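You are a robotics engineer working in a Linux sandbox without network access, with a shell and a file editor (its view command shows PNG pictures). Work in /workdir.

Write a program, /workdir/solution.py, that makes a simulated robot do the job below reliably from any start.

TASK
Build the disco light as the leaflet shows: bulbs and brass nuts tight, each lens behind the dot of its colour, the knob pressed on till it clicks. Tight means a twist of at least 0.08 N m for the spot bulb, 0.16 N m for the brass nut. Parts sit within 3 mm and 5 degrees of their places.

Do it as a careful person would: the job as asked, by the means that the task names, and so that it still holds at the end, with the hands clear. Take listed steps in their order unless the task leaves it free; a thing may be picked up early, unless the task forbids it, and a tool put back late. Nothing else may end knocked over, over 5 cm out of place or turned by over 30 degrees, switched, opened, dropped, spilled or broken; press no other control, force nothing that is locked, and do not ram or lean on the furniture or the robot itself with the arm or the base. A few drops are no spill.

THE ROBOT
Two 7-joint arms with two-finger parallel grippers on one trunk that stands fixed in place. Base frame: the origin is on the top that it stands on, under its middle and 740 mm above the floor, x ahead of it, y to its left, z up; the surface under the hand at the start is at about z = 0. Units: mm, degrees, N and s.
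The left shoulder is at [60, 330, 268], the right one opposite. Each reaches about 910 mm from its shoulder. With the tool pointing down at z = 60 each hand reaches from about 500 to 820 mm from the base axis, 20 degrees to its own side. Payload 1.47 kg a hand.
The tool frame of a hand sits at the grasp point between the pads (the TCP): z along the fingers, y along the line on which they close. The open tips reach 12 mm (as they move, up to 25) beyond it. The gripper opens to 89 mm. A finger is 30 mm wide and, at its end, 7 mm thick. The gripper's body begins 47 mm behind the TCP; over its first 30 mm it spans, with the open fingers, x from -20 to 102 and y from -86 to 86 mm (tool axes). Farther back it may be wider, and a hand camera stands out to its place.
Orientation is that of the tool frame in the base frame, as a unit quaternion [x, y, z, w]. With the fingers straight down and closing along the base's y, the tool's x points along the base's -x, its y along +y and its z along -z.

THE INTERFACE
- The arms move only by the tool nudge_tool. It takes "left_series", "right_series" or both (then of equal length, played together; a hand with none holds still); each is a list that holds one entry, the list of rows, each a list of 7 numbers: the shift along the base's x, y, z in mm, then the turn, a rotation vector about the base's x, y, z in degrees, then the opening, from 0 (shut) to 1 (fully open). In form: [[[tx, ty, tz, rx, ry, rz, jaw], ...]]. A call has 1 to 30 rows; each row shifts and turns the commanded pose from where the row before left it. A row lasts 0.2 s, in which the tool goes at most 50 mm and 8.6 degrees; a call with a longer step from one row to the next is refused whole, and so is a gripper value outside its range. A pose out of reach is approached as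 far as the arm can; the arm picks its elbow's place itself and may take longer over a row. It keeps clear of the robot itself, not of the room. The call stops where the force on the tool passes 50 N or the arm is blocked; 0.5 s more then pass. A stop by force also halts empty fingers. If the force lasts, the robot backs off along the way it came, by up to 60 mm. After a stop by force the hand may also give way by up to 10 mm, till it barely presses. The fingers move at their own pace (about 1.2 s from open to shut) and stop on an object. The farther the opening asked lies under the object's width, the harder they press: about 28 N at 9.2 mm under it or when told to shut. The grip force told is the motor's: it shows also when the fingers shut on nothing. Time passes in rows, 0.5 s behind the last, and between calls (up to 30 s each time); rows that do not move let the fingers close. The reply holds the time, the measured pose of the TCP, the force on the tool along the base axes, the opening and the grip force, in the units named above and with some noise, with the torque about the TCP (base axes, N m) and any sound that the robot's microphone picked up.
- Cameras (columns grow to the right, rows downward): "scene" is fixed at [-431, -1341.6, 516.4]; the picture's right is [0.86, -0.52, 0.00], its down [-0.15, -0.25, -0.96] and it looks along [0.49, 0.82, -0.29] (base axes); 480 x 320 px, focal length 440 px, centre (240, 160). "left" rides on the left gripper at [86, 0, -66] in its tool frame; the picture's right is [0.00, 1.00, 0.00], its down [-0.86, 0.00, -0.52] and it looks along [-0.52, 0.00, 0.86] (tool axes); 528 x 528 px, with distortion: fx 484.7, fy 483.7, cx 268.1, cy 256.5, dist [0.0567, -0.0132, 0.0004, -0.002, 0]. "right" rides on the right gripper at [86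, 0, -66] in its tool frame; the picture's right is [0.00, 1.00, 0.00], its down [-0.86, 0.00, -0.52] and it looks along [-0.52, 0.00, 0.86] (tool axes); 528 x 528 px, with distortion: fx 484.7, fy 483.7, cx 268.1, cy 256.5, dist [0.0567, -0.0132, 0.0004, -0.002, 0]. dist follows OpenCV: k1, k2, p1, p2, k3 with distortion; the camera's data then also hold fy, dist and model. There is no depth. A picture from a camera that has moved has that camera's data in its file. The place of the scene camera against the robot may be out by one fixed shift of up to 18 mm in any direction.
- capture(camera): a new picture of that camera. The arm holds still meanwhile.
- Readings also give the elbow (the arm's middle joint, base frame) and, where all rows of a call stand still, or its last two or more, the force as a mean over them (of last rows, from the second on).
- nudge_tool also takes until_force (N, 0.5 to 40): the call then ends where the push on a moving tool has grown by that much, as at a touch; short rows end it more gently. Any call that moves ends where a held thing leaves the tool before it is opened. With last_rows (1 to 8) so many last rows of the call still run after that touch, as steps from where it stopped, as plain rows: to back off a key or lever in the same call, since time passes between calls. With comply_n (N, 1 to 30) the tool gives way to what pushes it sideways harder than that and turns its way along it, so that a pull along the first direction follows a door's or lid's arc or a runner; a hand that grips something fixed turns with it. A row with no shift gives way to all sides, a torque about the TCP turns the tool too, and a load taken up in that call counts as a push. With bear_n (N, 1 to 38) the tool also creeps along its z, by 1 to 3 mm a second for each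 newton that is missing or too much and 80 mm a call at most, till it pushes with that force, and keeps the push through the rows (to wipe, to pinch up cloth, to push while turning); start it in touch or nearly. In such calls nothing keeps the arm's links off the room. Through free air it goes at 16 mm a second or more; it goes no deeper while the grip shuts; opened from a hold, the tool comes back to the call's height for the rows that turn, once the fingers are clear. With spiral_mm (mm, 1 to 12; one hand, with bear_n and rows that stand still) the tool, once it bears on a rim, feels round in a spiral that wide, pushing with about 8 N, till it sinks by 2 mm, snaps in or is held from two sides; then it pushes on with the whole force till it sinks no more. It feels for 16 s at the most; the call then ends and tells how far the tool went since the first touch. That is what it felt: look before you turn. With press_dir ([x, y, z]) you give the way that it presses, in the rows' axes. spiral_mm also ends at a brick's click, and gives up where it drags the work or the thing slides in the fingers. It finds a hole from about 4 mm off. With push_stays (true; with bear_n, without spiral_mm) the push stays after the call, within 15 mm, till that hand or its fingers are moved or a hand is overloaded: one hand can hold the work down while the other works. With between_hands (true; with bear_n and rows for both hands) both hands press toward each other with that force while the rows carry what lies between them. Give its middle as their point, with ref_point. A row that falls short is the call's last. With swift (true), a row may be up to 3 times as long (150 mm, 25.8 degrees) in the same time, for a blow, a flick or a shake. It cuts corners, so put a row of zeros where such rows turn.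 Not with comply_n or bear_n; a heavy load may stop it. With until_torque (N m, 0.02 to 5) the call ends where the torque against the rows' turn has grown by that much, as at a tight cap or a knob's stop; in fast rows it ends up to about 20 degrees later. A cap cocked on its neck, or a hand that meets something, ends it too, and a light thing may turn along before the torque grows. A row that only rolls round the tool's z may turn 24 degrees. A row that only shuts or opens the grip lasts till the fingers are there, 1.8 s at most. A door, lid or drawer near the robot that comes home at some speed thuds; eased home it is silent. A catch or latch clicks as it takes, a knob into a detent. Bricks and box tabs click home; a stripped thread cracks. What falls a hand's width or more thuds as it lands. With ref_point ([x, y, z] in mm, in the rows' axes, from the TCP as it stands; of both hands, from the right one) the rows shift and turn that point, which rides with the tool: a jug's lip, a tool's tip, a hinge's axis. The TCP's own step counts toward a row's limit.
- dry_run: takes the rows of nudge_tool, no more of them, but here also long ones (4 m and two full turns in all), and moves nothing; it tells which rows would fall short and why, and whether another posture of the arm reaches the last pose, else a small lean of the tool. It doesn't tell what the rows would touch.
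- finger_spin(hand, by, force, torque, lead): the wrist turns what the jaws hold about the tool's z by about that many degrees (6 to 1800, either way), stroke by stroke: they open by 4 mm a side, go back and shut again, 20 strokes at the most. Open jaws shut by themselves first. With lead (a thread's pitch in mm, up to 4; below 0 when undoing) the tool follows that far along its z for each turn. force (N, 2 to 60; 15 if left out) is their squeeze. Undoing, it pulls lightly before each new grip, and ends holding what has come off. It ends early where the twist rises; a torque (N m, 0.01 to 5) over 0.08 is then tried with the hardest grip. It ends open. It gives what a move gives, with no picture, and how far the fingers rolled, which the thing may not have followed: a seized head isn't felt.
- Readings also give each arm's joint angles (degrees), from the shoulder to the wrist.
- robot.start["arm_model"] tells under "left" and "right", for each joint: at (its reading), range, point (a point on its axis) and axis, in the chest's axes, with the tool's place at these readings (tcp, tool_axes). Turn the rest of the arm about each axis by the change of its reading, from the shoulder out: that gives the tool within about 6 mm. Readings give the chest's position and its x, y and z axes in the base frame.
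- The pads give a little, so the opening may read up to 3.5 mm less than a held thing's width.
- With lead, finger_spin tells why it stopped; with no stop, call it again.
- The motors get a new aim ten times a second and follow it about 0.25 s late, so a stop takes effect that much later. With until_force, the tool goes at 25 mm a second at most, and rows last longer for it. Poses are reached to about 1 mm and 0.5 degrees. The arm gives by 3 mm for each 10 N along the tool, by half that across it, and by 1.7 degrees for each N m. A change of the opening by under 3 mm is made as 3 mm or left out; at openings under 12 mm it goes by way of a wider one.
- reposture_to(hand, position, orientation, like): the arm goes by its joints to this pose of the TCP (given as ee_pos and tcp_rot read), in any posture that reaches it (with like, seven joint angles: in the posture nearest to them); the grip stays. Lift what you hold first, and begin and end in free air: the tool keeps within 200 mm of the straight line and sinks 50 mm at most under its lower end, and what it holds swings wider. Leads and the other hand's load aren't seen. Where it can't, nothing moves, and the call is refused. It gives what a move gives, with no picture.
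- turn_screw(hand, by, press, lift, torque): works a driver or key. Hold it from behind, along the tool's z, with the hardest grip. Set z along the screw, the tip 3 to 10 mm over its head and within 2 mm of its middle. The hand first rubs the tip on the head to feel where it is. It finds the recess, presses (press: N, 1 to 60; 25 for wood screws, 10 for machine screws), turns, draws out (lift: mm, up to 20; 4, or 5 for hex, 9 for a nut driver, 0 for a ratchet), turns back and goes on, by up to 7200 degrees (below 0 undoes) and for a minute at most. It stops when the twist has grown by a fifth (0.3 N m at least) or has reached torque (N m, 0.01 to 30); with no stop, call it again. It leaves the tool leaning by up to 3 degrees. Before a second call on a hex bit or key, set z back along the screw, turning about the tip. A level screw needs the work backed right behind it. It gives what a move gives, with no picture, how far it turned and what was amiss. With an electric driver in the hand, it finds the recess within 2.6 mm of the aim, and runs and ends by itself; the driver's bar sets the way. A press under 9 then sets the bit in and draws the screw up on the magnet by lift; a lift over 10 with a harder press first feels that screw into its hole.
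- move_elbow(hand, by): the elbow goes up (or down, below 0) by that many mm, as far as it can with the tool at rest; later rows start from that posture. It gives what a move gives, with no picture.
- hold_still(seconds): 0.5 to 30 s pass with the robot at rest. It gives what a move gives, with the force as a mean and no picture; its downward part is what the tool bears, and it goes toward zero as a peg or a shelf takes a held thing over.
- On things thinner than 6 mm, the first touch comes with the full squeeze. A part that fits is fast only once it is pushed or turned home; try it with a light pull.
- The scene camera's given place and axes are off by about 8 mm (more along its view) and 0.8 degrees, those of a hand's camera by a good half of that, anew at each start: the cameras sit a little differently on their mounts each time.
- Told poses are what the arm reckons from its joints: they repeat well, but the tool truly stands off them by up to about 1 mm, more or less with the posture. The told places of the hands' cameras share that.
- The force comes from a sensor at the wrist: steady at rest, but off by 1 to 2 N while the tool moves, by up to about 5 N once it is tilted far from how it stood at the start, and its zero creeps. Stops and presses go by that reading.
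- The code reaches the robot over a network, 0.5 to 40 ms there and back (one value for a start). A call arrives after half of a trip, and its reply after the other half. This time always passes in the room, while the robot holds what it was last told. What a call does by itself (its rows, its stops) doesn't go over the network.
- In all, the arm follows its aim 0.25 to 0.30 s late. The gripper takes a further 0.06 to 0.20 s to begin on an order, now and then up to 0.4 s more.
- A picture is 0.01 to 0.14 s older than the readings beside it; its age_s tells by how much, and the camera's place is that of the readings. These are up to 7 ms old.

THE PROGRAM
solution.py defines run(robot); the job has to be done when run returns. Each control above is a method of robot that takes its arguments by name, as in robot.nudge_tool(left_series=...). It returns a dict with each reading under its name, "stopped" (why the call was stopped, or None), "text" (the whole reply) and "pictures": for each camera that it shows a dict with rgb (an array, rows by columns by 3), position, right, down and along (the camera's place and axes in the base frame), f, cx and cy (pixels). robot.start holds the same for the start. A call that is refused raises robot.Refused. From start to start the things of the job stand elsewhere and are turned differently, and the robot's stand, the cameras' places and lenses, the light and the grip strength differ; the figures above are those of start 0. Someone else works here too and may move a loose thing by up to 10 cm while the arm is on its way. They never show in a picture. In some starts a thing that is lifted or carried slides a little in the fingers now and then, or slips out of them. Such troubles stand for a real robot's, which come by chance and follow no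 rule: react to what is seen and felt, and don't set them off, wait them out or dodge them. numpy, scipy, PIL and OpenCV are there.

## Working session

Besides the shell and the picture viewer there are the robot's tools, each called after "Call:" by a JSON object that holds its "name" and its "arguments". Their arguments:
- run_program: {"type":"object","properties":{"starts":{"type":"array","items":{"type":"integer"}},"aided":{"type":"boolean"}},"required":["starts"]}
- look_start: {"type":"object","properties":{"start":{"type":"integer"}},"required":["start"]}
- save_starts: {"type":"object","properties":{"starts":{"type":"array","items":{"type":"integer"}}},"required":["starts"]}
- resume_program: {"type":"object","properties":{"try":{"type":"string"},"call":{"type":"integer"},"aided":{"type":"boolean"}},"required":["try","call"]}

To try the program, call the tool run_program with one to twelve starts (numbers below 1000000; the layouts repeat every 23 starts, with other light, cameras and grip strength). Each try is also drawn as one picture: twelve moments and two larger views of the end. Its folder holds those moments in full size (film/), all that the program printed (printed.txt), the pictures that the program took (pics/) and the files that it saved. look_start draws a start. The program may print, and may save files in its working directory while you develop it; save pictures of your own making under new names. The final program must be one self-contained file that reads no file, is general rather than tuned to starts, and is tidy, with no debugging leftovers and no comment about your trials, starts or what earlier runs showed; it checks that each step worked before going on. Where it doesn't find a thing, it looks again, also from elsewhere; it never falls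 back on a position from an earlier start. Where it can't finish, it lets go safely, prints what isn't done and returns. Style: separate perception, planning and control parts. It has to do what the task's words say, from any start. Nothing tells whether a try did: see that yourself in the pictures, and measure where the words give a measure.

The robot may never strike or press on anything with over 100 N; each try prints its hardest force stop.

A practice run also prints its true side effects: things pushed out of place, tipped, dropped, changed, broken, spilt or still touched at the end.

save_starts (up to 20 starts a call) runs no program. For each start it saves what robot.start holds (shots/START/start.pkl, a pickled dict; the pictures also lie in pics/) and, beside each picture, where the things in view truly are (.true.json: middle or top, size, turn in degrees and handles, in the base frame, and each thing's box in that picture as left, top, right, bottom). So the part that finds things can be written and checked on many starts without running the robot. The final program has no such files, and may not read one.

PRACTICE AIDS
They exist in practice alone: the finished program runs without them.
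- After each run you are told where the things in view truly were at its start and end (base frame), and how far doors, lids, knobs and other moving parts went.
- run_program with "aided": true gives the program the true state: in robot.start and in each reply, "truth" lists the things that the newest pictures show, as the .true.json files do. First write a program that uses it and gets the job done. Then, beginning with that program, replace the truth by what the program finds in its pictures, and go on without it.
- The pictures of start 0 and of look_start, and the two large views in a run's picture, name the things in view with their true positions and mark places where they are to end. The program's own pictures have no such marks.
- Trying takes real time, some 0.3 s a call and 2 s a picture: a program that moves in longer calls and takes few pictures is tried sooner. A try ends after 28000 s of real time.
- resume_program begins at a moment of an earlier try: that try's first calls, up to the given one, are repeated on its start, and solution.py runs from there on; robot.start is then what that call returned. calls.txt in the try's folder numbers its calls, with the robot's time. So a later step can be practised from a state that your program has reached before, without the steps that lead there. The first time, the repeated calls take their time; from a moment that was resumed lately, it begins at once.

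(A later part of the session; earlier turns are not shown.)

```bash
cd /workdir; ls; wc -l src/*.py; cat build.py; cat src/a_base.py src/b_things.py
```

```text
ba.pkl
ba.py
ba2.py
build.py
common.py
cs.py
dev.py
dev_log.py
dev_p1.py
dev_p2.py
dev_survey.py
dev_x.py
dv.py
ed.py
lay.py
mos.py
pics
runs
shots
solution.py
src
src_ctx2
src_ctx3
start0
t.py
t1.py
t2.py
t3.py
t4.py
t5.py
t6.py
t7.py
t8.py
t9.py
v
  139 src/a_base.py
  157 src/b_things.py
  437 src/c_see.py
  367 src/d_kin.py
  149 src/e_control.py
  226 src/f_job.py
 1475 total
import sys,glob
parts=sorted(glob.glob('src/*.py'))+sys.argv[1:]
open('solution.py','w').write(''.join(open(p).read() for p in parts))
"""Builds the disco light of the leaflet: knob, bulbs, barrels, lenses, front plate, nuts.

Units are mm, degrees, N and s, in the robot's base frame. The file has five parts:
shapes (what the things and the robot look like), perception (where the things are),
planning (how a hand gets there), control (moving the arms) and the job itself.
"""
import itertools
import re
from collections import Counter
from dataclasses import dataclass, field, replace
from functools import cached_property, lru_cache
from operator import attrgetter
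from typing import Callable

import cv2
import numpy as np
from scipy.optimize import least_squares
from scipy.spatial import ConvexHull
from scipy.spatial.transform import Rotation

# ======================================================================================
# Shapes
# ======================================================================================

UP = np.array([0.0, 0.0, 1.0])
TOOL_DOWN = np.diag([-1.0, 1.0, -1.0])


def turn(vector):
    """Rotation matrix of a rotation vector in degrees."""
    return cv2.Rodrigues(np.radians(np.asarray(vector, float)))[0]


def turn_vector(matrix):
    return Rotation.from_matrix(matrix).as_rotvec(degrees=True)


def yawed(angle):
    return turn([0, 0, angle])


def wrapped(angle, period=360.0):
    return (angle + period / 2) % period - period / 2


def bearing(vector):
    return float(np.degrees(np.arctan2(vector[1], vector[0])))


def flat_distance(a, b):
    return float(np.hypot(a[0] - b[0], a[1] - b[1]))


def ring(radius, height, count=48, centre=(0.0, 0.0)):
    angle = np.linspace(0, 2 * np.pi, count, endpoint=False)
    return np.column_stack([centre[0] + radius * np.cos(angle), centre[1] + radius * np.sin(angle),
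                            np.full(count, float(height))])


class Pose:
    """A place and a turn; pose(points) carries points from its own frame to the outer one."""

    def __init__(self, place, axes=None):
        self.place = np.array(place, float)
        self.axes = np.eye(3) if axes is None else np.array(axes, float)

    def __call__(self, points):
        return np.asarray(points, float) @ self.axes.T + self.place

    def __mul__(self, inner):
        return Pose(self(inner.place), self.axes @ inner.axes)

    def inverse(self):
        return Pose(-self.axes.T @ self.place, self.axes.T)

    def shifted(self, shift):
        return Pose(self.place + shift, self.axes)

    def raised(self, height):
        return self.shifted(UP * height)

    def changed(self, change):
        """Shifted by change[:3] and turned by change[3:6], both in its own axes."""
        return self * Pose(change[:3], turn(change[3:6]))

    @property
    def yaw(self):
        return bearing(self.axes[:, 0])

    @property
    def tilt(self):
        return float(np.degrees(np.arccos(np.clip(self.axes[2, 2], -1, 1))))


def spun(angle):
    return Pose((0, 0, 0), yawed(angle))


def between(start, end, share):
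    return Pose(start.place + share * (end.place - start.place),
                turn(share * turn_vector(end.axes @ start.axes.T)) @ start.axes)


def tool_axes(heading, lean=0.0):
    """Fingers down, the camera looking along heading; lean tips the fingers along heading."""
    return yawed(heading) @ turn([0, -lean, 0]) @ TOOL_DOWN


# ---- The robot ----

COLUMN, LEFT_COLUMN = np.array([60.0, -330.0, 0.0]), np.array([60.0, 330.0, 0.0])  # where the arms stand
FULL_OPENING = 89.0
CAMERA_MOUNT = Pose([86, 0, -66], turn([0, -31.08, 0]) @ yawed(90))


def tip_depth(opening):
    """How far the finger tips reach beyond the TCP; they swing on 55 mm links."""
    return float(np.sqrt(55.0 ** 2 - (opening / 2 - 9) ** 2) - 30)


def box_corners(xs, ys, zs):
    return np.array(list(itertools.product(xs, ys, zs)), float)


def finger_pieces(opening):
    """Convex pieces of both fingers, as corner points in the tool frame."""
    y, z = opening / 2, tip_depth(opening)
    pieces = [box_corners((-16, 16), (y, y + 7), (z - 42, z)),
              box_corners((-11, 11), (y + 7, y + 13), (z - 42, z - 11)),
              np.array([(x, y + out, z - back) for x in (-13, 13)
                        for out, back in ((-2, 42), (16, 42), (42, 66), (42, 80), (-2, 66))])]
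    return pieces + [piece * (1, -1, 1) for piece in pieces]


BODY_PIECES = [
    np.vstack([box_corners((-24, 24), (-52, 52), (-46,)), box_corners((-38, 38), (-48, 48), (-152,))]),
    box_corners((-58, -30), (-18, 18), (-118, -82)),
    np.array([(x, y, z) for y in (-21, 21) for x, z in ((96, -64), (108, -81), (45, -122), (34, -100))]),
    np.vstack([ring(40, -152, 12), ring(40, -280, 12)])]


# ---- The things of the job ----

@dataclass(eq=False)
class Shape:
    """Convex pieces, as corner points in the thing's own frame, and further edges that show on it."""
    pieces: list
    marks: list = field(default_factory=list)


def lathe(*profile, centre=(0.0, 0.0)):
    """Convex piece turned from (radius, height) pairs."""
    return np.vstack([ring(radius, height, centre=centre) for radius, height in profile])


@dataclass(eq=False)
class Pattern:
    """How a thing looks from above: a tint that fills `inside` and is missing `around`."""
    tint: str
    height: float
    size: float
    inside: Callable
    around: Callable
    least: float = 0.3
    floor: float = 0.0
    yaws: tuple = (0,)


def rings(inner, outer, centres=(0,)):
    return lambda x, y: np.any([(np.hypot(x - c, y) >= inner) & (np.hypot(x - c, y) <= outer)
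                                for c in centres], axis=0)


def strip(length, near, far):
    return lambda x, y: (np.abs(x) <= length / 2) & (y >= near) & (y <= far)


# The case's frame: origin on the bench under its middle, x along its length, y toward the sockets.
LAMP_X, LAMP_Y, DOT_Y, POST_X, SHAFT = (-75, 0, 75), 20, -24, (-135, 135), (37.5, -42)
CASE_TOP = 50
LENS_COLOURS = ('red', 'green', 'blue')

CASE_BOX = np.vstack([box_corners((-155, 155), (-65, 65), (6, CASE_TOP - 2.2)),
                      box_corners((-152.8, 152.8), (-62.8, 62.8), (4, CASE_TOP))])
DOTS = [ring(9.1, CASE_TOP, centre=(x, DOT_Y)) for x in LAMP_X]
SOCKETS = [ring(radius, 64, centre=(x, LAMP_Y)) for x in LAMP_X for radius in (21, 8.7)]
POSTS = [lathe((5.5, CASE_TOP), (5.5, 129), (3, 147), centre=(x, LAMP_Y)) for x in POST_X]
STUDS = [lathe((2.9, 134), (2.9, 146), (2, 147), centre=(x, LAMP_Y)) for x in POST_X]
BARE_CASE = Shape([], DOTS + SOCKETS)
CASE_PATTERN = Pattern('foreign', 40, 196, strip(300, -60, 60),
                       lambda x, y: strip(350, -85, 85)(x, y) & ~strip(322, -71, 71)(x, y), 0.25,
                       yaws=tuple(range(0, 180, 3)))
SOCKETS_PATTERN = Pattern('white', 62, 108, rings(12, 21, LAMP_X), rings(26, 32, LAMP_X), 0.3,
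                          yaws=tuple(range(0, 180, 4)))
LEAFLET_PATTERN = Pattern('paper', 0, 250, strip(420, 2, 70),
                          lambda x, y: strip(480, -25, 25)(x, y) & ~strip(424, -2, 25)(x, y), 0.3,
                          yaws=tuple(range(0, 360, 3)))


ROUND_GRIPS = (*((lean, 0) for lean in (0, 10, -10, 20, -20, 27, -30, 35, -40)), (25, -5), (25, -10), (35, -6))


@dataclass(eq=False)
class Kind:
    """A sort of part. Its frame has the origin in the middle of its underside."""
    name: str
    shape: Shape
    pattern: Pattern
    width: float  # between the pads
    grip: float  # lowest that the pads may reach
    entry: float  # height of its underside where it begins to go onto the case,
    seated: float  # where it comes to rest by itself,
    home: float  # and where it ends
    slack: float = 2.0  # how far short of seated it may be let go
    torque: float = 0.0  # to which it is screwed
    pitch: float = 0.0
    grips: tuple = ROUND_GRIPS  # lean of the hand, and how far along the part's x it takes hold
    turns: tuple = tuple(range(0, 360, 15))  # that leave it the same

    @property
    def size(self):
        return np.vstack(self.shape.pieces).max(axis=0)

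    @property
    def standing(self):
        """What shows of it where it waits: a bulb's cap is sunk in its block."""
        return Shape(self.shape.pieces[self is BULB:], self.shape.marks)

    @property
    def is_round(self):
        return len(self.turns) > 2

    @property
    def depth(self):
        """How far it sinks by itself."""
        return self.entry - self.seated


KNOB = Kind('knob', Shape([lathe((10.5, 0), (10.5, 17.5), (9.5, 19))], [ring(10, 18.3)]),
            Pattern('yellow', 12, 24, rings(0, 9), rings(17, 22), 0.45),
            width=21, grip=6, entry=64.5, seated=53.5, home=52, slack=5)
BULB = Kind('bulb', Shape([lathe((7, 0), (7, 22)), lathe((7, 22), (19.5, 47), (19.5, 57.6), (8, 64))],
                          [ring(19.7, 57.6)]),
            Pattern('white', 64, 30, rings(0, 16), rings(23, 29), 0.4, floor=6),
            width=39, grip=45, entry=64, seated=59.5, home=50.5, torque=0.12, pitch=2.82)
BARREL = Kind('barrel', Shape([lathe((26, 0), (26, 76))], [ring(23.7, 76), ring(26.2, 76)]),
              Pattern('bright', 76, 28, rings(23.5, 26.5), rings(17, 22), 0.15),
              width=52, grip=48, entry=114.5, seated=50, home=50)
LENS_SHAPE = Shape([lathe((22, 0), (26, 7), (26, 10)), lathe((21, 10), (21, 22), (18.8, 25.3), (8, 28.5))],
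                   [ring(18.8, 25.3)])
LENSES = {colour: Kind(f'{colour} lens', LENS_SHAPE, Pattern(colour, 14, 40, rings(0, 23), rings(32, 38), 0.35),
                       width=42, grip=12, entry=126, seated=118.5, home=118.5)
          for colour in LENS_COLOURS}
PLATE = Kind('front plate',
             Shape([box_corners((-150, 150), (-29, 29), (0, 4))], [ring(21.8, 3.5, centre=(x, 0)) for x in LAMP_X]),
             Pattern('white', 18, 166, lambda x, y: strip(296, -27, 27)(x, y) & ~rings(0, 24, LAMP_X)(x, y),
                     lambda x, y: strip(324, -40, 40)(x, y) & ~strip(308, -33, 33)(x, y) | rings(0, 18, LAMP_X)(x, y),
                     floor=14, yaws=tuple(range(0, 180, 3))),
             width=58, grip=-5, entry=147, seated=129, home=129,
             grips=tuple(itertools.product((0, 15, -15), (0, 20, -20, 37, -37, 55, -55))), turns=(0, 180))
PLATE_SLICES = [box_corners((x - 2.5, x + 2.5), (side * hole, side * 29), (0, 4))
                for x in np.arange(-147.5, 150, 5) for side in (1, -1)
                for hole in [np.sqrt(max(21.8 ** 2 - (np.abs(x - np.array(LAMP_X)).min() + 2.5) ** 2, 0))]]
NUT = Kind('nut', Shape([lathe((9, 0), (11.7, 5), (11.7, 15), (11.2, 16))], [ring(11.2, 16), ring(2.8, 16)]),
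           Pattern('yellow', 10, 24, rings(0, 10), rings(17, 22), 0.45),
           width=23.5, grip=4, entry=147, seated=140, home=133, slack=3, torque=0.24, pitch=1.0)


@dataclass(eq=False)
class Part:
    kind: Kind
    pose: Pose

    def pieces(self):
        """The convex pieces by which it hides what lies behind it."""
        return [self.pose(piece) for piece in (PLATE_SLICES if self.kind is PLATE else self.kind.shape.pieces)]


@dataclass(eq=False)
class Seat:
    """Where a part belongs, in the case's frame."""
    kind: Kind
    x: float
    y: float

    def pose(self, height):
        return Pose((self.x, self.y, height))


def seats_in_order(dot_colours):
    """The leaflet's steps; dot_colours are those of the dots at LAMP_X."""
    lamps = list(zip(LAMP_X, dot_colours))[::-1]
    return ([Seat(KNOB, *SHAFT)]
            + [Seat(kind, x, LAMP_Y) for kind in (BULB, BARREL) for x, _ in lamps]
            + [Seat(LENSES[colour], x, LAMP_Y) for x, colour in lamps]
            + [Seat(PLATE, 0, LAMP_Y)] + [Seat(NUT, x, LAMP_Y) for x in POST_X])
```

```bash
cd /workdir; cat src/f_job.py
```

```text
# ======================================================================================
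# The job
# ======================================================================================

ATTEMPTS = 6  # at one step
SCREW_RUN = 720  # degrees after which the arm takes up its posture afresh


class Builder:
    """Does the leaflet's steps with the right arm; the left one only gets out of the way."""

    def __init__(self, robot):
        self.arm, self.left_arm = Arm(robot, 'right'), Arm(robot, 'left')
        self.camera, self.bench = Camera(), Bench()
        self.planner = Planner(self.bench, self.arm.kinematics)
        self.todo = seats_in_order(LENS_COLOURS)
        self.survey_shifts = itertools.cycle((0, 7, -7, 4, -4))
        self.origin = None  # the station at which the held part was taken
        self.rolled = Counter()  # how far the part on each seat has been screwed

    # ---- Getting about and looking ----

    def travel(self, goal):
        arm = self.arm
        arm.withdraw()
        way = need(self.planner.route(arm.aim, arm.joints, goal, arm.width, arm.held), 'there is no clear way')
        arm.move(way[0][0])
        for stage in way[1:]:
            arm.swing(*stage)
        arm.move(goal)

    def go_over(self, options):
        """Travel to the easiest of the stations that the arm really gets down to; options() lists them."""
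        arm = self.arm
        for _ in range(ATTEMPTS):
            station = next((each for each in options()
                            if self.planner.route(arm.aim, arm.joints, each.hover, arm.width, arm.held)), None)
            need(station, 'the hand cannot get there')
            self.travel(station.hover)
            if arm.reaches([station.above, station.low]):
                return station
            self.planner.shunned.append(station.low)
        raise Setback('the arm does not reach there')

    def look(self):
        return View(self.arm.picture(), self.arm.pose.place, self.arm.width, self.camera)

    def look_from(self, poses):
        views = []
        for pose in poses:
            self.travel(pose)
            views.append(self.look())
        return views

    def make_room(self):
        for arm in (self.arm, self.left_arm):
            arm.move(Pose((*arm.aim.place[:2], ABOVE_ALL), arm.aim.axes))
        self.left_arm.swing(LEFT_PARKED, self.left_arm.kinematics.posture(LEFT_PARKED))

    def survey(self):
        """Look over the whole bench: for the case, the leaflet, the seat in work and the loose parts."""
        bench, camera = self.bench, self.camera
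        views = self.look_from(survey_poses(next(self.survey_shifts)))
        if not camera.is_calibrated:
            camera.learn_colour(views)
        need(bench.find_case(views), 'the case is not to be seen')
        bench.find_leaflet(views)
        need(bench.leaflet, 'the leaflet is not to be seen')
        if camera.is_calibrated:
            bench.check_seat(views, self.todo[0])
        else:
            views += self.look_from(calibration_poses(bench.case))
            bench.case = calibrate(camera, views, bench.case)
            need(camera.is_calibrated, 'the case does not look as it should')
            self.todo = seats_in_order(bench.dot_colours(views))
        bench.take_stock(views, [seat.kind for seat in self.todo if seat not in bench.fitted])

    # ---- Moving a part ----

    def fetch(self, seat):
        arm, bench, kind = self.arm, self.bench, seat.kind
        need(any(part.kind is kind for part in bench.loose), f'the {kind.name} is not to be seen')
        arm.open_to(open_for(kind))
        station = self.go_over(lambda: self.planner.for_taking(seat))
        part = station.part
        for stretch in (attrgetter('hover', 'above'), attrgetter('above', 'low')):
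            need(bench.track_part(self.look(), part), f'the {kind.name} is not where it was')
            station.base = part.pose
            need(not arm.descend(*stretch(station)), f'the hand met something on its way to the {kind.name}')
        need(arm.clasp(kind), f'the fingers missed the {kind.name}')
        bench.loose.remove(part)
        self.origin = station
        arm.held = Part(kind, station.grip.inverse())
        arm.held.pose = first_hold(self.look(), arm.held)
        arm.withdraw()

    def aim_again(self, seat, station):
        """Correct the station by a picture of the held part and the case; False if the case is not there."""
        view, held = self.look(), self.arm.held
        held.pose = present_hold(view, held) or held.pose
        is_there = self.bench.track_case(view, seat, held)
        station.base, station.grip = self.bench.case * seat.pose(seat.kind.seated), held.pose.inverse()
        return is_there

    def set_down(self, station, spiral=3):
        """Lower the held part by feel; True if it comes to bear at the height where it belongs."""
        arm = self.arm

        def is_down():
            return abs((arm.pose * arm.held.pose).place[2] - station.base.place[2]) < arm.held.kind.slack

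        touched = arm.descend(station.above, station.low.raised(-4), step=2)
        if touched and not is_down():
            arm.seek_hole(spiral)
        return touched and is_down()

    def put_on(self, seat):
        arm, kind = self.arm, seat.kind
        station = self.go_over(lambda: self.planner.for_placing(seat, arm.held.pose.inverse()))
        need(self.aim_again(seat, station), 'the case is not where it was')
        need(not arm.descend(station.hover, station.above), f'the {kind.name} met something over the case')
        for spiral in (3, 5, 7):
            self.aim_again(seat, station)
            if self.set_down(station, spiral):
                break
            arm.withdraw(1)
        else:
            raise Setback(f'the {kind.name} does not go on')
        self.bench.fitted[seat], self.rolled[seat] = seat.pose(kind.seated), 0
        arm.open_to(open_for(kind))
        arm.withdraw()

    def put_back(self):
        arm, station = self.arm, self.origin
        self.travel(station.hover)
        if not arm.descend(station.hover, station.above):
            self.set_down(station)
        arm.open_to(station.opening)

    # ---- Making it fast ----

    def press_home(self, seat):
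        arm = self.arm
        arm.open_to(0)
        station = self.go_over(lambda: self.planner.for_pressing(seat))
        need(not arm.descend(station.hover, station.above)
             and arm.descend(station.above, station.low.raised(-6), step=2), 'the fingers missed the knob')
        for force in (20, 30):
            if 'snap' not in arm.sounds:
                arm.press(force)
        arm.withdraw()
        need('snap' in arm.sounds, 'the knob did not click')

    def screw_down(self, seat):
        arm, kind = self.arm, seat.kind
        due, tight = 360 * (kind.seated - kind.home) / kind.pitch, False
        while not tight:
            need(self.rolled[seat] < 2 * due, f'the {kind.name} does not come tight')
            self.bench.fitted[seat] = seat.pose(np.interp(self.rolled[seat], (0, due), (kind.seated, kind.home)))
            arm.open_to(open_for(kind))
            station = self.go_over(lambda: self.planner.for_screwing(seat))
            need(not arm.descend(station.hover, station.above) and not arm.descend(station.above, station.low),
                 f'the hand met something on its way to the {kind.name}')
            rolled, tight = arm.screw(kind, SCREW_RUN)
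            self.rolled[seat] += rolled
            need(rolled or tight, f'the {kind.name} cannot be turned')
            arm.withdraw()
        need(self.rolled[seat] > 0.7 * due, f'the {kind.name} sticks before it is down')

    # ---- All together ----

    def fit_part(self, seat):
        bench, kind = self.bench, seat.kind
        is_new = seat not in bench.fitted
        if is_new:
            self.fetch(seat)
            self.put_on(seat)
        if kind is KNOB:
            self.press_home(seat)
        if kind.torque:
            self.screw_down(seat)
        bench.fitted[seat] = seat.pose(kind.home)
        need(not is_new or bench.shows_on(self.look(), seat), f'the {kind.name} does not show in its place')

    def free_hand(self):
        arm = self.arm
        if arm.held:
            arm.withdraw()
            self.put_back()
        elif arm.way_out:
            arm.open_to(open_for(self.todo[0].kind))
        arm.withdraw()

    def build(self):
        """Work through the seats. After a setback the hand is freed and the bench is surveyed afresh."""
        self.make_room()
        setbacks = 0
        while self.todo:
            try:
                self.free_hand()
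                self.survey()
                while self.todo:
                    self.fit_part(self.todo[0])
                    del self.todo[0]
                    setbacks = 0
            except Setback:
                setbacks += 1
                if setbacks == ATTEMPTS:
                    raise

    def stand_down(self):
        self.free_hand()
        self.travel(RIGHT_PARKED)


def run(robot):
    builder = Builder(robot)
    for step in (builder.build, builder.stand_down):
        try:
            step()
        except Setback as setback:
            print('Stopped:', setback)
    if builder.todo:
        print('Not done:', ', '.join(seat.kind.name for seat in builder.todo))
```

```bash
cd /workdir; cat src/c_see.py
```

```text
# ======================================================================================
# Perception
# ======================================================================================


class Camera:
    """What is learnt about one hand camera: how it sits on the hand and how it shows the bench."""

    def __init__(self):
        self.mount = CAMERA_MOUNT
        self.bench_colour = None
        self.is_calibrated = False

    def learn_colour(self, views):
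        pixels = np.vstack([view.rgb[::6, ::6].reshape(-1, 3) for view in views])
        red, green, blue = pixels.T
        bluish = pixels[(blue > 1.2 * red) & (blue > green) & (blue < 2.5 * red) & (blue > 40)]
        brightness = bluish.sum(axis=1)
        self.bench_colour = np.median(bluish[brightness >= np.median(brightness)], axis=0)


GREY = np.array([1.15, 1.0, 0.85])  # a colourless thing, as a multiple of the bench's colour


def ramp(value, low, high):
    return np.clip((value - low) / (high - low), 0, 1)


class View:
    """One picture of a hand camera, with the pose of the tool when it was taken."""

    def __init__(self, picture, tool_place, opening, camera):
        told = np.column_stack([picture['right'], picture['down'], picture['along']])
        self.tool = Pose(tool_place, Rotation.from_matrix(told).as_matrix() @ CAMERA_MOUNT.axes.T)
        self.camera, self.opening = camera, opening
        self.rgb = np.asarray(picture['rgb'], np.float32)
        self.focal = np.array([picture['f'], picture.get('fy', picture['f'])])
        self.centre = np.array([picture['cx'], picture['cy']])
        self.distortion = list(picture.get('dist', np.zeros(5)))

    @property
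    def eye(self):
        return self.tool * self.camera.mount

    def project(self, points):
        seen = self.eye.inverse()(points)
        depth = np.maximum(seen[..., 2], 5.0)
        x, y = seen[..., 0] / depth, seen[..., 1] / depth
        k1, k2, p1, p2, k3 = self.distortion
        square = np.minimum(x * x + y * y, 1.0)
        gain = 1 + square * (k1 + square * (k2 + square * k3))
        bent = np.stack([x * gain + 2 * p1 * x * y + p2 * (square + 2 * x * x),
                         y * gain + 2 * p2 * x * y + p1 * (square + 2 * y * y)], axis=-1)
        return bent * self.focal + self.centre

    def paint(self, pieces, values, blank):
        """A picture in which convex pieces (base frame) are filled with their values, one after the other."""
        image = np.full(self.rgb.shape[:2], blank, np.float32)
        for piece, value in zip(pieces, values):
            spots = np.clip(self.project(piece), -5000, 5000).astype(np.float32)
            cv2.fillConvexPoly(image, np.round(cv2.convexHull(spots) * 8).astype(np.int32), value, shift=3)
        return image

    def sight(self, hiding=()):
        """A test for points (n, m, 3): are they in the picture, and neither behind a finger nor under a piece?"""
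        hiding = sorted(hiding, key=lambda piece: piece[:, 2].max())
        fingers = [self.tool(piece) for piece in finger_pieces(self.opening)]
        tops = self.paint(hiding + fingers, [piece[:, 2].max() - 4.5 for piece in hiding] + [1e4] * len(fingers), -1e4)
        tops = cv2.dilate(tops, np.ones((9, 9)), borderValue=1e4)
        return lambda points: points[..., 2] > cv2.remap(tops, self.project(points).astype(np.float32), None,
                                                         cv2.INTER_NEAREST, borderValue=1e4)

    @cached_property
    def slopes(self):
        """Products of the colour gradients: xx, xy and yy."""
        smooth = cv2.GaussianBlur(self.rgb, (0, 0), 0.9)
        across, down = np.gradient(smooth, axis=1), np.gradient(smooth, axis=0)
        return np.dstack([(a * b).sum(axis=2) for a, b in ((across, across), (across, down), (down, down))])

    @cached_property
    def faintest_edge(self):
        """The least change of colour per pixel that stands out from the picture's grain."""
        return max(2.0, 2.8 * float(np.sqrt(np.median(self.slopes[::3, ::3, 0]))))

    def edge_strength(self, spots, normals):
        """Colour change per pixel along the normals (n, 2) at the spots (n, m, 2)."""
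        xx, xy, yy = np.moveaxis(sample(self.slopes, spots), -1, 0)
        x, y = normals[:, :1], normals[:, 1:]
        return np.sqrt(np.maximum(xx * x * x + 2 * xy * x * y + yy * y * y, 0))

    def tint(self, name):
        """How much each pixel looks like that colour, judged against the colour of the bench."""
        colour = cv2.GaussianBlur(self.rgb, (0, 0), 0.7) / self.camera.bench_colour.astype(np.float32)
        total = colour.sum(axis=2)
        red, green, blue = np.moveaxis((colour + 0.06) / (total[..., None] + 0.18), -1, 0)
        tints = {
            'red': lambda: ramp(red - green, 0.28, 0.42),
            'green': lambda: ramp(green - np.maximum(red, blue), 0.04, 0.16),
            'blue': lambda: ramp(blue - red, 0.12, 0.24),
            'yellow': lambda: ramp(green - blue, 0.10, 0.18) * ramp(red, 0.36, 0.42),
            'white': lambda: ramp(total, 2.8, 4.4) * ramp(blue, 0.17, 0.22) * ramp(red - blue, 0.02, 0.06),
            'paper': lambda: ramp(total, 0.8, 1.6) * ramp(red - blue, 0.04, 0.09),
            'bright': lambda: ramp(total, 0.0, 4.0),
            'foreign': lambda: np.maximum(ramp(np.ptp([red, green, blue], axis=0), 0.04, 0.09),
                                          1 - ramp(total, 0.6, 1.2))}
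        return tints[name]().astype(np.float32)


def sample(image, spots):
    return cv2.remap(image, spots.astype(np.float32), None, cv2.INTER_LINEAR, borderValue=0)


# ---- Rough places: patterns in the view from above ----

CELL = 2.0


def top_view(views, tint, height, centre, reach, hiding=()):
    """A tint as it lies in a level plane, averaged over the views, and where any of them sees it."""
    steps = np.arange(-round(reach / CELL), round(reach / CELL) + 1) * CELL
    x, y = np.meshgrid(centre[0] + steps, centre[1] + steps)
    plane = np.dstack([x, y, np.full_like(x, height)])
    total, count = np.zeros((2, *x.shape), np.float32)
    for view in views:
        seen = view.sight(hiding)(plane)
        total += seen * sample(view.tint(tint), view.project(plane))
        count += seen
    return plane, total / np.maximum(count, 1e-3), np.minimum(count, 1)


def search(views, pattern, centre, reach, hiding=(), most=8):
    """Poses within reach of the centre at which the pattern shows, the clearest first."""
    plane, tint, seen = top_view(views, pattern.tint, pattern.height, centre, reach + pattern.size, hiding)
    steps = np.arange(-round(pattern.size / CELL), round(pattern.size / CELL) + 1) * CELL
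    offsets = np.dstack(np.meshgrid(steps, steps))

    def mean(region):
        kernel = (region / region.sum()).astype(np.float32)
        filtered = [cv2.filter2D(image, -1, kernel, borderType=cv2.BORDER_CONSTANT) for image in (tint * seen, seen)]
        return filtered[0] / np.maximum(filtered[1], 0.7)

    best, best_yaw = np.zeros((2, *tint.shape), np.float32)
    for yaw in pattern.yaws:
        x, y = np.moveaxis(offsets @ yawed(yaw)[:2, :2], -1, 0)
        score = mean(pattern.inside(x, y)) - mean(pattern.around(x, y))
        best_yaw[score > best] = yaw
        best = np.maximum(best, score)
    peaks = (best == cv2.dilate(best, np.ones((15, 15)))) & (best > pattern.least)
    peaks &= np.linalg.norm(plane[..., :2] - centre[:2], axis=2) < reach
    order = np.argsort(-best[peaks])[:most]
    return [(float(score), Pose((*place[:2], pattern.floor), yawed(yaw)))
            for score, place, yaw in zip(best[peaks][order], plane[peaks][order], best_yaw[peaks][order])]


# ---- Exact places: a model's edges laid on the picture's ----


def outline(view, piece, pose):
    """Points (own frame) along the silhouette of a convex piece, and its normals in the picture."""
    spots = view.project(pose(piece))
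    order = cv2.convexHull(spots.astype(np.float32), returnPoints=False)[:, 0]
    order = np.r_[order, order[0]]
    sides = np.diff(spots[order], axis=0)
    lengths = np.linalg.norm(sides, axis=1) + 1e-9
    ends = np.r_[0, np.cumsum(lengths)]
    along = np.linspace(0, ends[-1], int(np.clip(ends[-1] / 3, 12, 160)), endpoint=False)
    side = np.searchsorted(ends, along, side='right') - 1
    points = np.column_stack([np.interp(along, ends, column) for column in piece[order].T])
    return points, sides[side][:, ::-1] * (1, -1) / lengths[side][:, None]


class Edges:
    """The edges of a shape that one view should show, and where they are found in it."""

    def __init__(self, view, shape, pose, hiding=()):
        self.view = view
        shows = view.sight(hiding)
        inner = cv2.erode(view.paint(map(pose, shape.pieces), itertools.repeat(1), 0), np.ones((5, 5)))
        points, normals = [], []
        for index, piece in enumerate(shape.pieces + shape.marks):
            rim, across = outline(view, piece, pose)
            shown = shows(pose(rim)[None])[0]
            if index < len(shape.pieces):
                shown &= sample(inner, view.project(pose(rim))[None])[0] < 0.5
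            points.append(rim[shown])
            normals.append(across[shown])
        self.points, self.normals = np.vstack(points), np.vstack(normals)
        self.spots = view.project(pose(self.points))
        self.found = self.spots
        self.weight = np.zeros(len(self.points))

    def best_shift(self, reach):
        """The shift in the picture that lays most of the outline on edges."""
        steps = np.arange(-reach, reach + 1.0)
        shifts = np.dstack(np.meshgrid(steps, steps)).reshape(-1, 2)
        strength = self.view.edge_strength(self.spots[:, None] + shifts, self.normals)
        return shifts[np.argmax((strength / (strength + 4 * self.view.faintest_edge)).sum(axis=0))]

    def match(self, window, reach=0):
        """Find the nearest clear edge across each point, within window pixels."""
        spots = self.spots + (self.best_shift(reach) if reach else 0)
        steps = np.arange(-np.ceil(window) - 1, np.ceil(window) + 2)
        strength = self.view.edge_strength(spots[:, None] + steps[:, None] * self.normals[:, None], self.normals)
        before, here, after = strength[:, :-2], strength[:, 1:-1], strength[:, 2:]
        crest = (here >= before) & (here > after) & (here > self.view.faintest_edge)
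        pick = np.argmax(crest * np.sqrt(here) / (1 + (steps[1:-1] / window) ** 2), axis=1)
        before, here, after, crest = (a[np.arange(len(pick)), pick] for a in (before, here, after, crest))
        offset = steps[1:-1][pick] + 0.5 * (after - before) / np.maximum(2 * here - before - after, 1e-6)
        self.found = spots + (crest * offset)[:, None] * self.normals
        self.weight = crest * here / (here + 2 * self.view.faintest_edge)
        return self

    def misses(self, pose):
        return ((self.view.project(pose(self.points)) - self.found) * self.normals).sum(axis=1)

    def hits(self, pose):
        pixels_per_mm = self.view.focal[0] / np.linalg.norm(pose(self.points) - self.view.eye.place, axis=1)
        return int(((np.abs(self.misses(pose)) < np.maximum(1.2, 0.5 * pixels_per_mm)) & (self.weight > 0)).sum())


def shown_edges(views, shape, pose, hiding=()):
    edges = [Edges(view, shape, pose, hiding) for view in views]
    return [each for each in edges if len(each.points) >= 10]


def solve(misses, count):
    return least_squares(misses, np.zeros(count), loss='cauchy', f_scale=0.5, xtol=1e-4, ftol=1e-4).x


SURE, LIKELY = 0.55, 0.45  # share of its edges that a thing has to show: to be found, and to be where it was
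WAYS = np.eye(6)  # in which a pose may be off: shifts along its own axes, then turns round them
ON_BENCH, UPWARD, TURNING, TIPPING = WAYS[:2], WAYS[2:3], WAYS[5:], WAYS[3:5]


def sideways(view, pose, point=(0, 0, 0)):
    """The two ways in which one picture tells well where a point (own frame) is: across the line of sight."""
    line = pose.inverse()(view.eye.place) - point
    return np.linalg.svd(line[None])[2][1:] @ WAYS[:3]


def fit(views, shape, pose, ways, hiding=(), reach=5, settle=True):
    """The pose near this one that suits the pictures best, and the share of its edges that show."""
    spread = np.vstack(ways)
    support = 0.0
    for window, shift in ((4.0, reach), (2.5, 0), (2.0, 0)) if settle else ((4.0, reach), (2.0, reach)):
        edges = [each.match(window, shift) for each in shown_edges(views, shape, pose, hiding)]
        if not edges:
            return pose, 0.0

        def misses(change):
            moved = pose.changed(change @ spread)
            return np.concatenate([each.misses(moved) * each.weight for each in edges] + [0.05 * change])

        pose = pose.changed(solve(misses, len(spread)) @ spread)
        hits = sum(each.hits(pose) if settle else np.count_nonzero(each.weight) for each in edges)
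        support = hits / sum(len(each.points) for each in edges)
    return pose, support


def calibrate(camera, views, pose):
    """Learn how the camera sits on the hand from views of the bare case; gives the case's pose."""
    spread = np.vstack([ON_BENCH, TURNING])
    for window, shift in ((5.0, 20), (4.0, 6), (2.5, 0), (2.0, 0)):
        edges = [each.match(window, shift) for each in shown_edges(views, BARE_CASE, pose)]
        mount, start = camera.mount, pose

        def adjust(change):
            camera.mount = mount.changed(change[:6])
            return start.changed(change[6:] @ spread)

        def misses(change):
            moved = adjust(change)
            return np.concatenate([each.misses(moved) * each.weight for each in edges] + [0.05 * change])

        pose = adjust(solve(misses, 9))
    camera.is_calibrated = sum(each.hits(pose) for each in edges) > SURE * sum(len(each.points) for each in edges)
    if not camera.is_calibrated:
        camera.mount = CAMERA_MOUNT
    return pose


def colour_at(views, points):
    """Mean colour at the points over the views that show them all, as a multiple of the bench's."""
    colours = []
    for view in views:
        if view.sight()(points[None]).all():
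            colours.append(sample(view.rgb, view.project(points)[None])[0].mean(axis=0) / view.camera.bench_colour)
    return np.mean(colours, axis=0) if colours else np.ones(3)


# ---- What stands where ----

MIDDLE, SPAN = np.array([320.0, -230.0, 0.0]), 580.0  # of the stretch of bench that the hands reach


class Bench:
    """What is known of the things on the bench, and how pictures add to it."""

    def __init__(self):
        self.case = None
        self.leaflet = None
        self.loose = []
        self.fitted = {}  # the pose of the part on each seat, in the case's frame
        self.bulb_holes = []

    def parts(self, but=None):
        """The loose and the fitted parts, but for one loose part or the part on one seat."""
        return ([part for part in self.loose if part is not but]
                + [Part(seat.kind, self.case * pose) for seat, pose in self.fitted.items() if seat is not but])

    def hiding(self, but=None):
        """Pieces of the things that may hide a part."""
        return ([self.case(piece) for piece in (CASE_BOX, *POSTS)]
                + [piece for part in self.parts(but) for piece in part.pieces()])

    def fit_case(self, views, pose, ways, held=(), **options):
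        """Lay the marks of the case and of what is fitted to it on the pictures."""
        marks = [place(mark) for seat, place in self.fitted.items()
                 for mark in seat.kind.shape.pieces + seat.kind.shape.marks]
        hiding = [piece for seat, place in self.fitted.items() for piece in Part(seat.kind, pose * place).pieces()]
        return fit(views, Shape([CASE_BOX], DOTS + SOCKETS + STUDS + marks), pose, ways, hiding + list(held), **options)

    def find_case(self, views):
        """Look for the bare case by its sockets, and later by its outline near where it stood."""
        if self.fitted:
            peaks = search(views, CASE_PATTERN, self.case.place, 160, most=2)
            roughs = [self.case] + [found * spun(side) for _, found in peaks for side in (0, 180)]
        else:
            peaks = search(views, SOCKETS_PATTERN, MIDDLE, SPAN, most=2)
            roughs = [found * spun(side) * Pose((0, -LAMP_Y, 0)) for _, found in peaks for side in (0, 180)]
        fits = [self.fit_case(views, rough, (ON_BENCH, TURNING), reach=16, settle=False) for rough in roughs]
        pose, support = max(fits, key=lambda each: each[1], default=(None, 0))
        if support > SURE and views[0].camera.is_calibrated:
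            pose, support = self.fit_case(views, pose, (ON_BENCH, TURNING))
        if support > SURE:
            self.case = pose
        return support > SURE

    def track_case(self, view, seat, held):
        """Lay the case on a picture of one of its seats again; False if it is not where it was."""
        spot = seat.pose(seat.kind.seated).place
        ways = [sideways(view, self.case, spot)]
        if seat.kind in (KNOB, BULB):  # later, too little of the case itself shows to tell how it is turned
            ways.append(TURNING)
        hiding = Part(held.kind, view.tool * held.pose).pieces()
        pose, support = self.fit_case([view], self.case, ways, hiding, reach=8)
        is_there = support > LIKELY and np.linalg.norm(pose(spot) - self.case(spot)) < 4
        if is_there:
            self.case = pose
        return is_there

    def shows_on(self, view, seat):
        """Whether one picture shows the part on this seat where it is believed to be."""
        kind, pose = seat.kind, self.case * self.fitted[seat]
        ways = [sideways(view, pose, kind.size[2] * UP)]
        fitted, support = fit([view], kind.standing, pose, ways, self.hiding(but=seat), reach=8)
        return support > SURE and np.linalg.norm(fitted.place - pose.place) < 2.5

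    def check_seat(self, views, seat):
        """Tell by pictures from several sides whether its part has gone onto this seat."""
        kind = seat.kind
        fits = [fit(views, kind.standing, self.case * seat.pose(height), [ON_BENCH, UPWARD], self.hiding(but=seat))
                for height in (kind.home, kind.seated)]
        pose, support = max(fits, key=lambda each: each[1])
        x, y, height = self.case.inverse()(pose.place)
        self.fitted.pop(seat, None)
        if support > SURE and flat_distance((x, y), (seat.x, seat.y)) < 3 and height < kind.seated + kind.slack:
            self.fitted[seat] = seat.pose(np.clip(height, kind.home, kind.seated))

    def dot_colours(self, views):
        colours = [colour_at(views, self.case(ring(4, CASE_TOP, 8, (x, DOT_Y)))) / GREY for x in LAMP_X]
        order = max(itertools.permutations(range(3)),
                    key=lambda order: sum(colour[i] for colour, i in zip(colours, order)))
        return [LENS_COLOURS[i] for i in order]

    def find_leaflet(self, views):
        self.leaflet = next((pose for _, pose in search(views, LEAFLET_PATTERN, self.case((0, 200, 0)), 300)
                             if pose.inverse()(self.case.place)[1] < -60), self.leaflet)

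    def is_clear_spot(self, place):
        """False within the case or the leaflet, whose sockets and drawings look like parts."""
        in_case = (np.abs(self.case.inverse()(place)[:2]) < (155, 65)).all()
        x, y, _ = self.leaflet.inverse()(place)
        return not in_case and not (abs(x) < 210 and y > 0)

    def sightings(self, views, kind, centre, reach):
        """Poses at which the views show a part of this kind that is not yet known, the surest first."""
        found = []
        for score, rough in search(views, kind.pattern, centre, reach):
            if not self.is_clear_spot(rough.place) or any(flat_distance(rough.place, part.pose.place) < 15
                                                          for part in self.loose):
                continue
            if kind.is_round:  # any turn suits it, so let it face the arm
                rough = Pose(rough.place, yawed(bearing(COLUMN - rough.place)))
            pose, support = fit(views, kind.standing, rough, [ON_BENCH] + [TURNING] * (not kind.is_round),
                                self.hiding())
            if kind in (KNOB, NUT):
                middle, top = (colour_at(views, pose(ring(radius, kind.size[2], 8))).sum() for radius in (1, 7))
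                support *= (middle < 0.8 * top) == (kind is NUT)
            if support > SURE:
                found.append((score * support, pose))
        return [pose for _, pose in sorted(found, key=lambda each: -each[0])]

    def take_stock(self, views, kinds):
        """Look for one loose part for each of the kinds."""
        self.loose = []
        for kind in dict.fromkeys(kinds):
            self.loose += [Part(kind, pose) for pose in self.sightings(views, kind, MIDDLE, SPAN)[:kinds.count(kind)]]
        self.bulb_holes += [part.pose.place for part in self.loose if part.kind is BULB
                            and all(flat_distance(part.pose.place, hole) > 10 for hole in self.bulb_holes)]

    def track_part(self, view, part):
        """Lay a loose part on a picture again; False if it is not where it was."""
        kind = part.kind
        ways = [sideways(view, part.pose, kind.size[2] * UP)] + [TURNING] * (not kind.is_round)
        pose, support = fit([view], kind.standing, part.pose, ways, self.hiding(but=part), reach=8)
        if support > SURE:
            part.pose = pose
        return support > SURE


def first_hold(view, held):
    """The pose in the tool of a part that has just been gripped."""
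    pose = view.tool * held.pose
    fitted, support = fit([view], held.kind.standing, pose, [sideways(view, pose, held.kind.size[2] * UP)], reach=8)
    return view.tool.inverse() * fitted if support > SURE else held.pose


def present_hold(view, held):
    """The pose in the tool of a part that may have slid or swung between the pads; None if it cannot be told."""
    pose = view.tool * held.pose
    (slid, sliding), (swung, swinging) = (fit([view], held.kind.shape, pose, ways, reach=30)
                                          for ways in ([UPWARD], [WAYS[::2]]))
    if max(sliding, swinging) < SURE:
        return None
    return view.tool.inverse() * (swung if swinging > sliding + 0.25 or sliding < SURE else slid)
```

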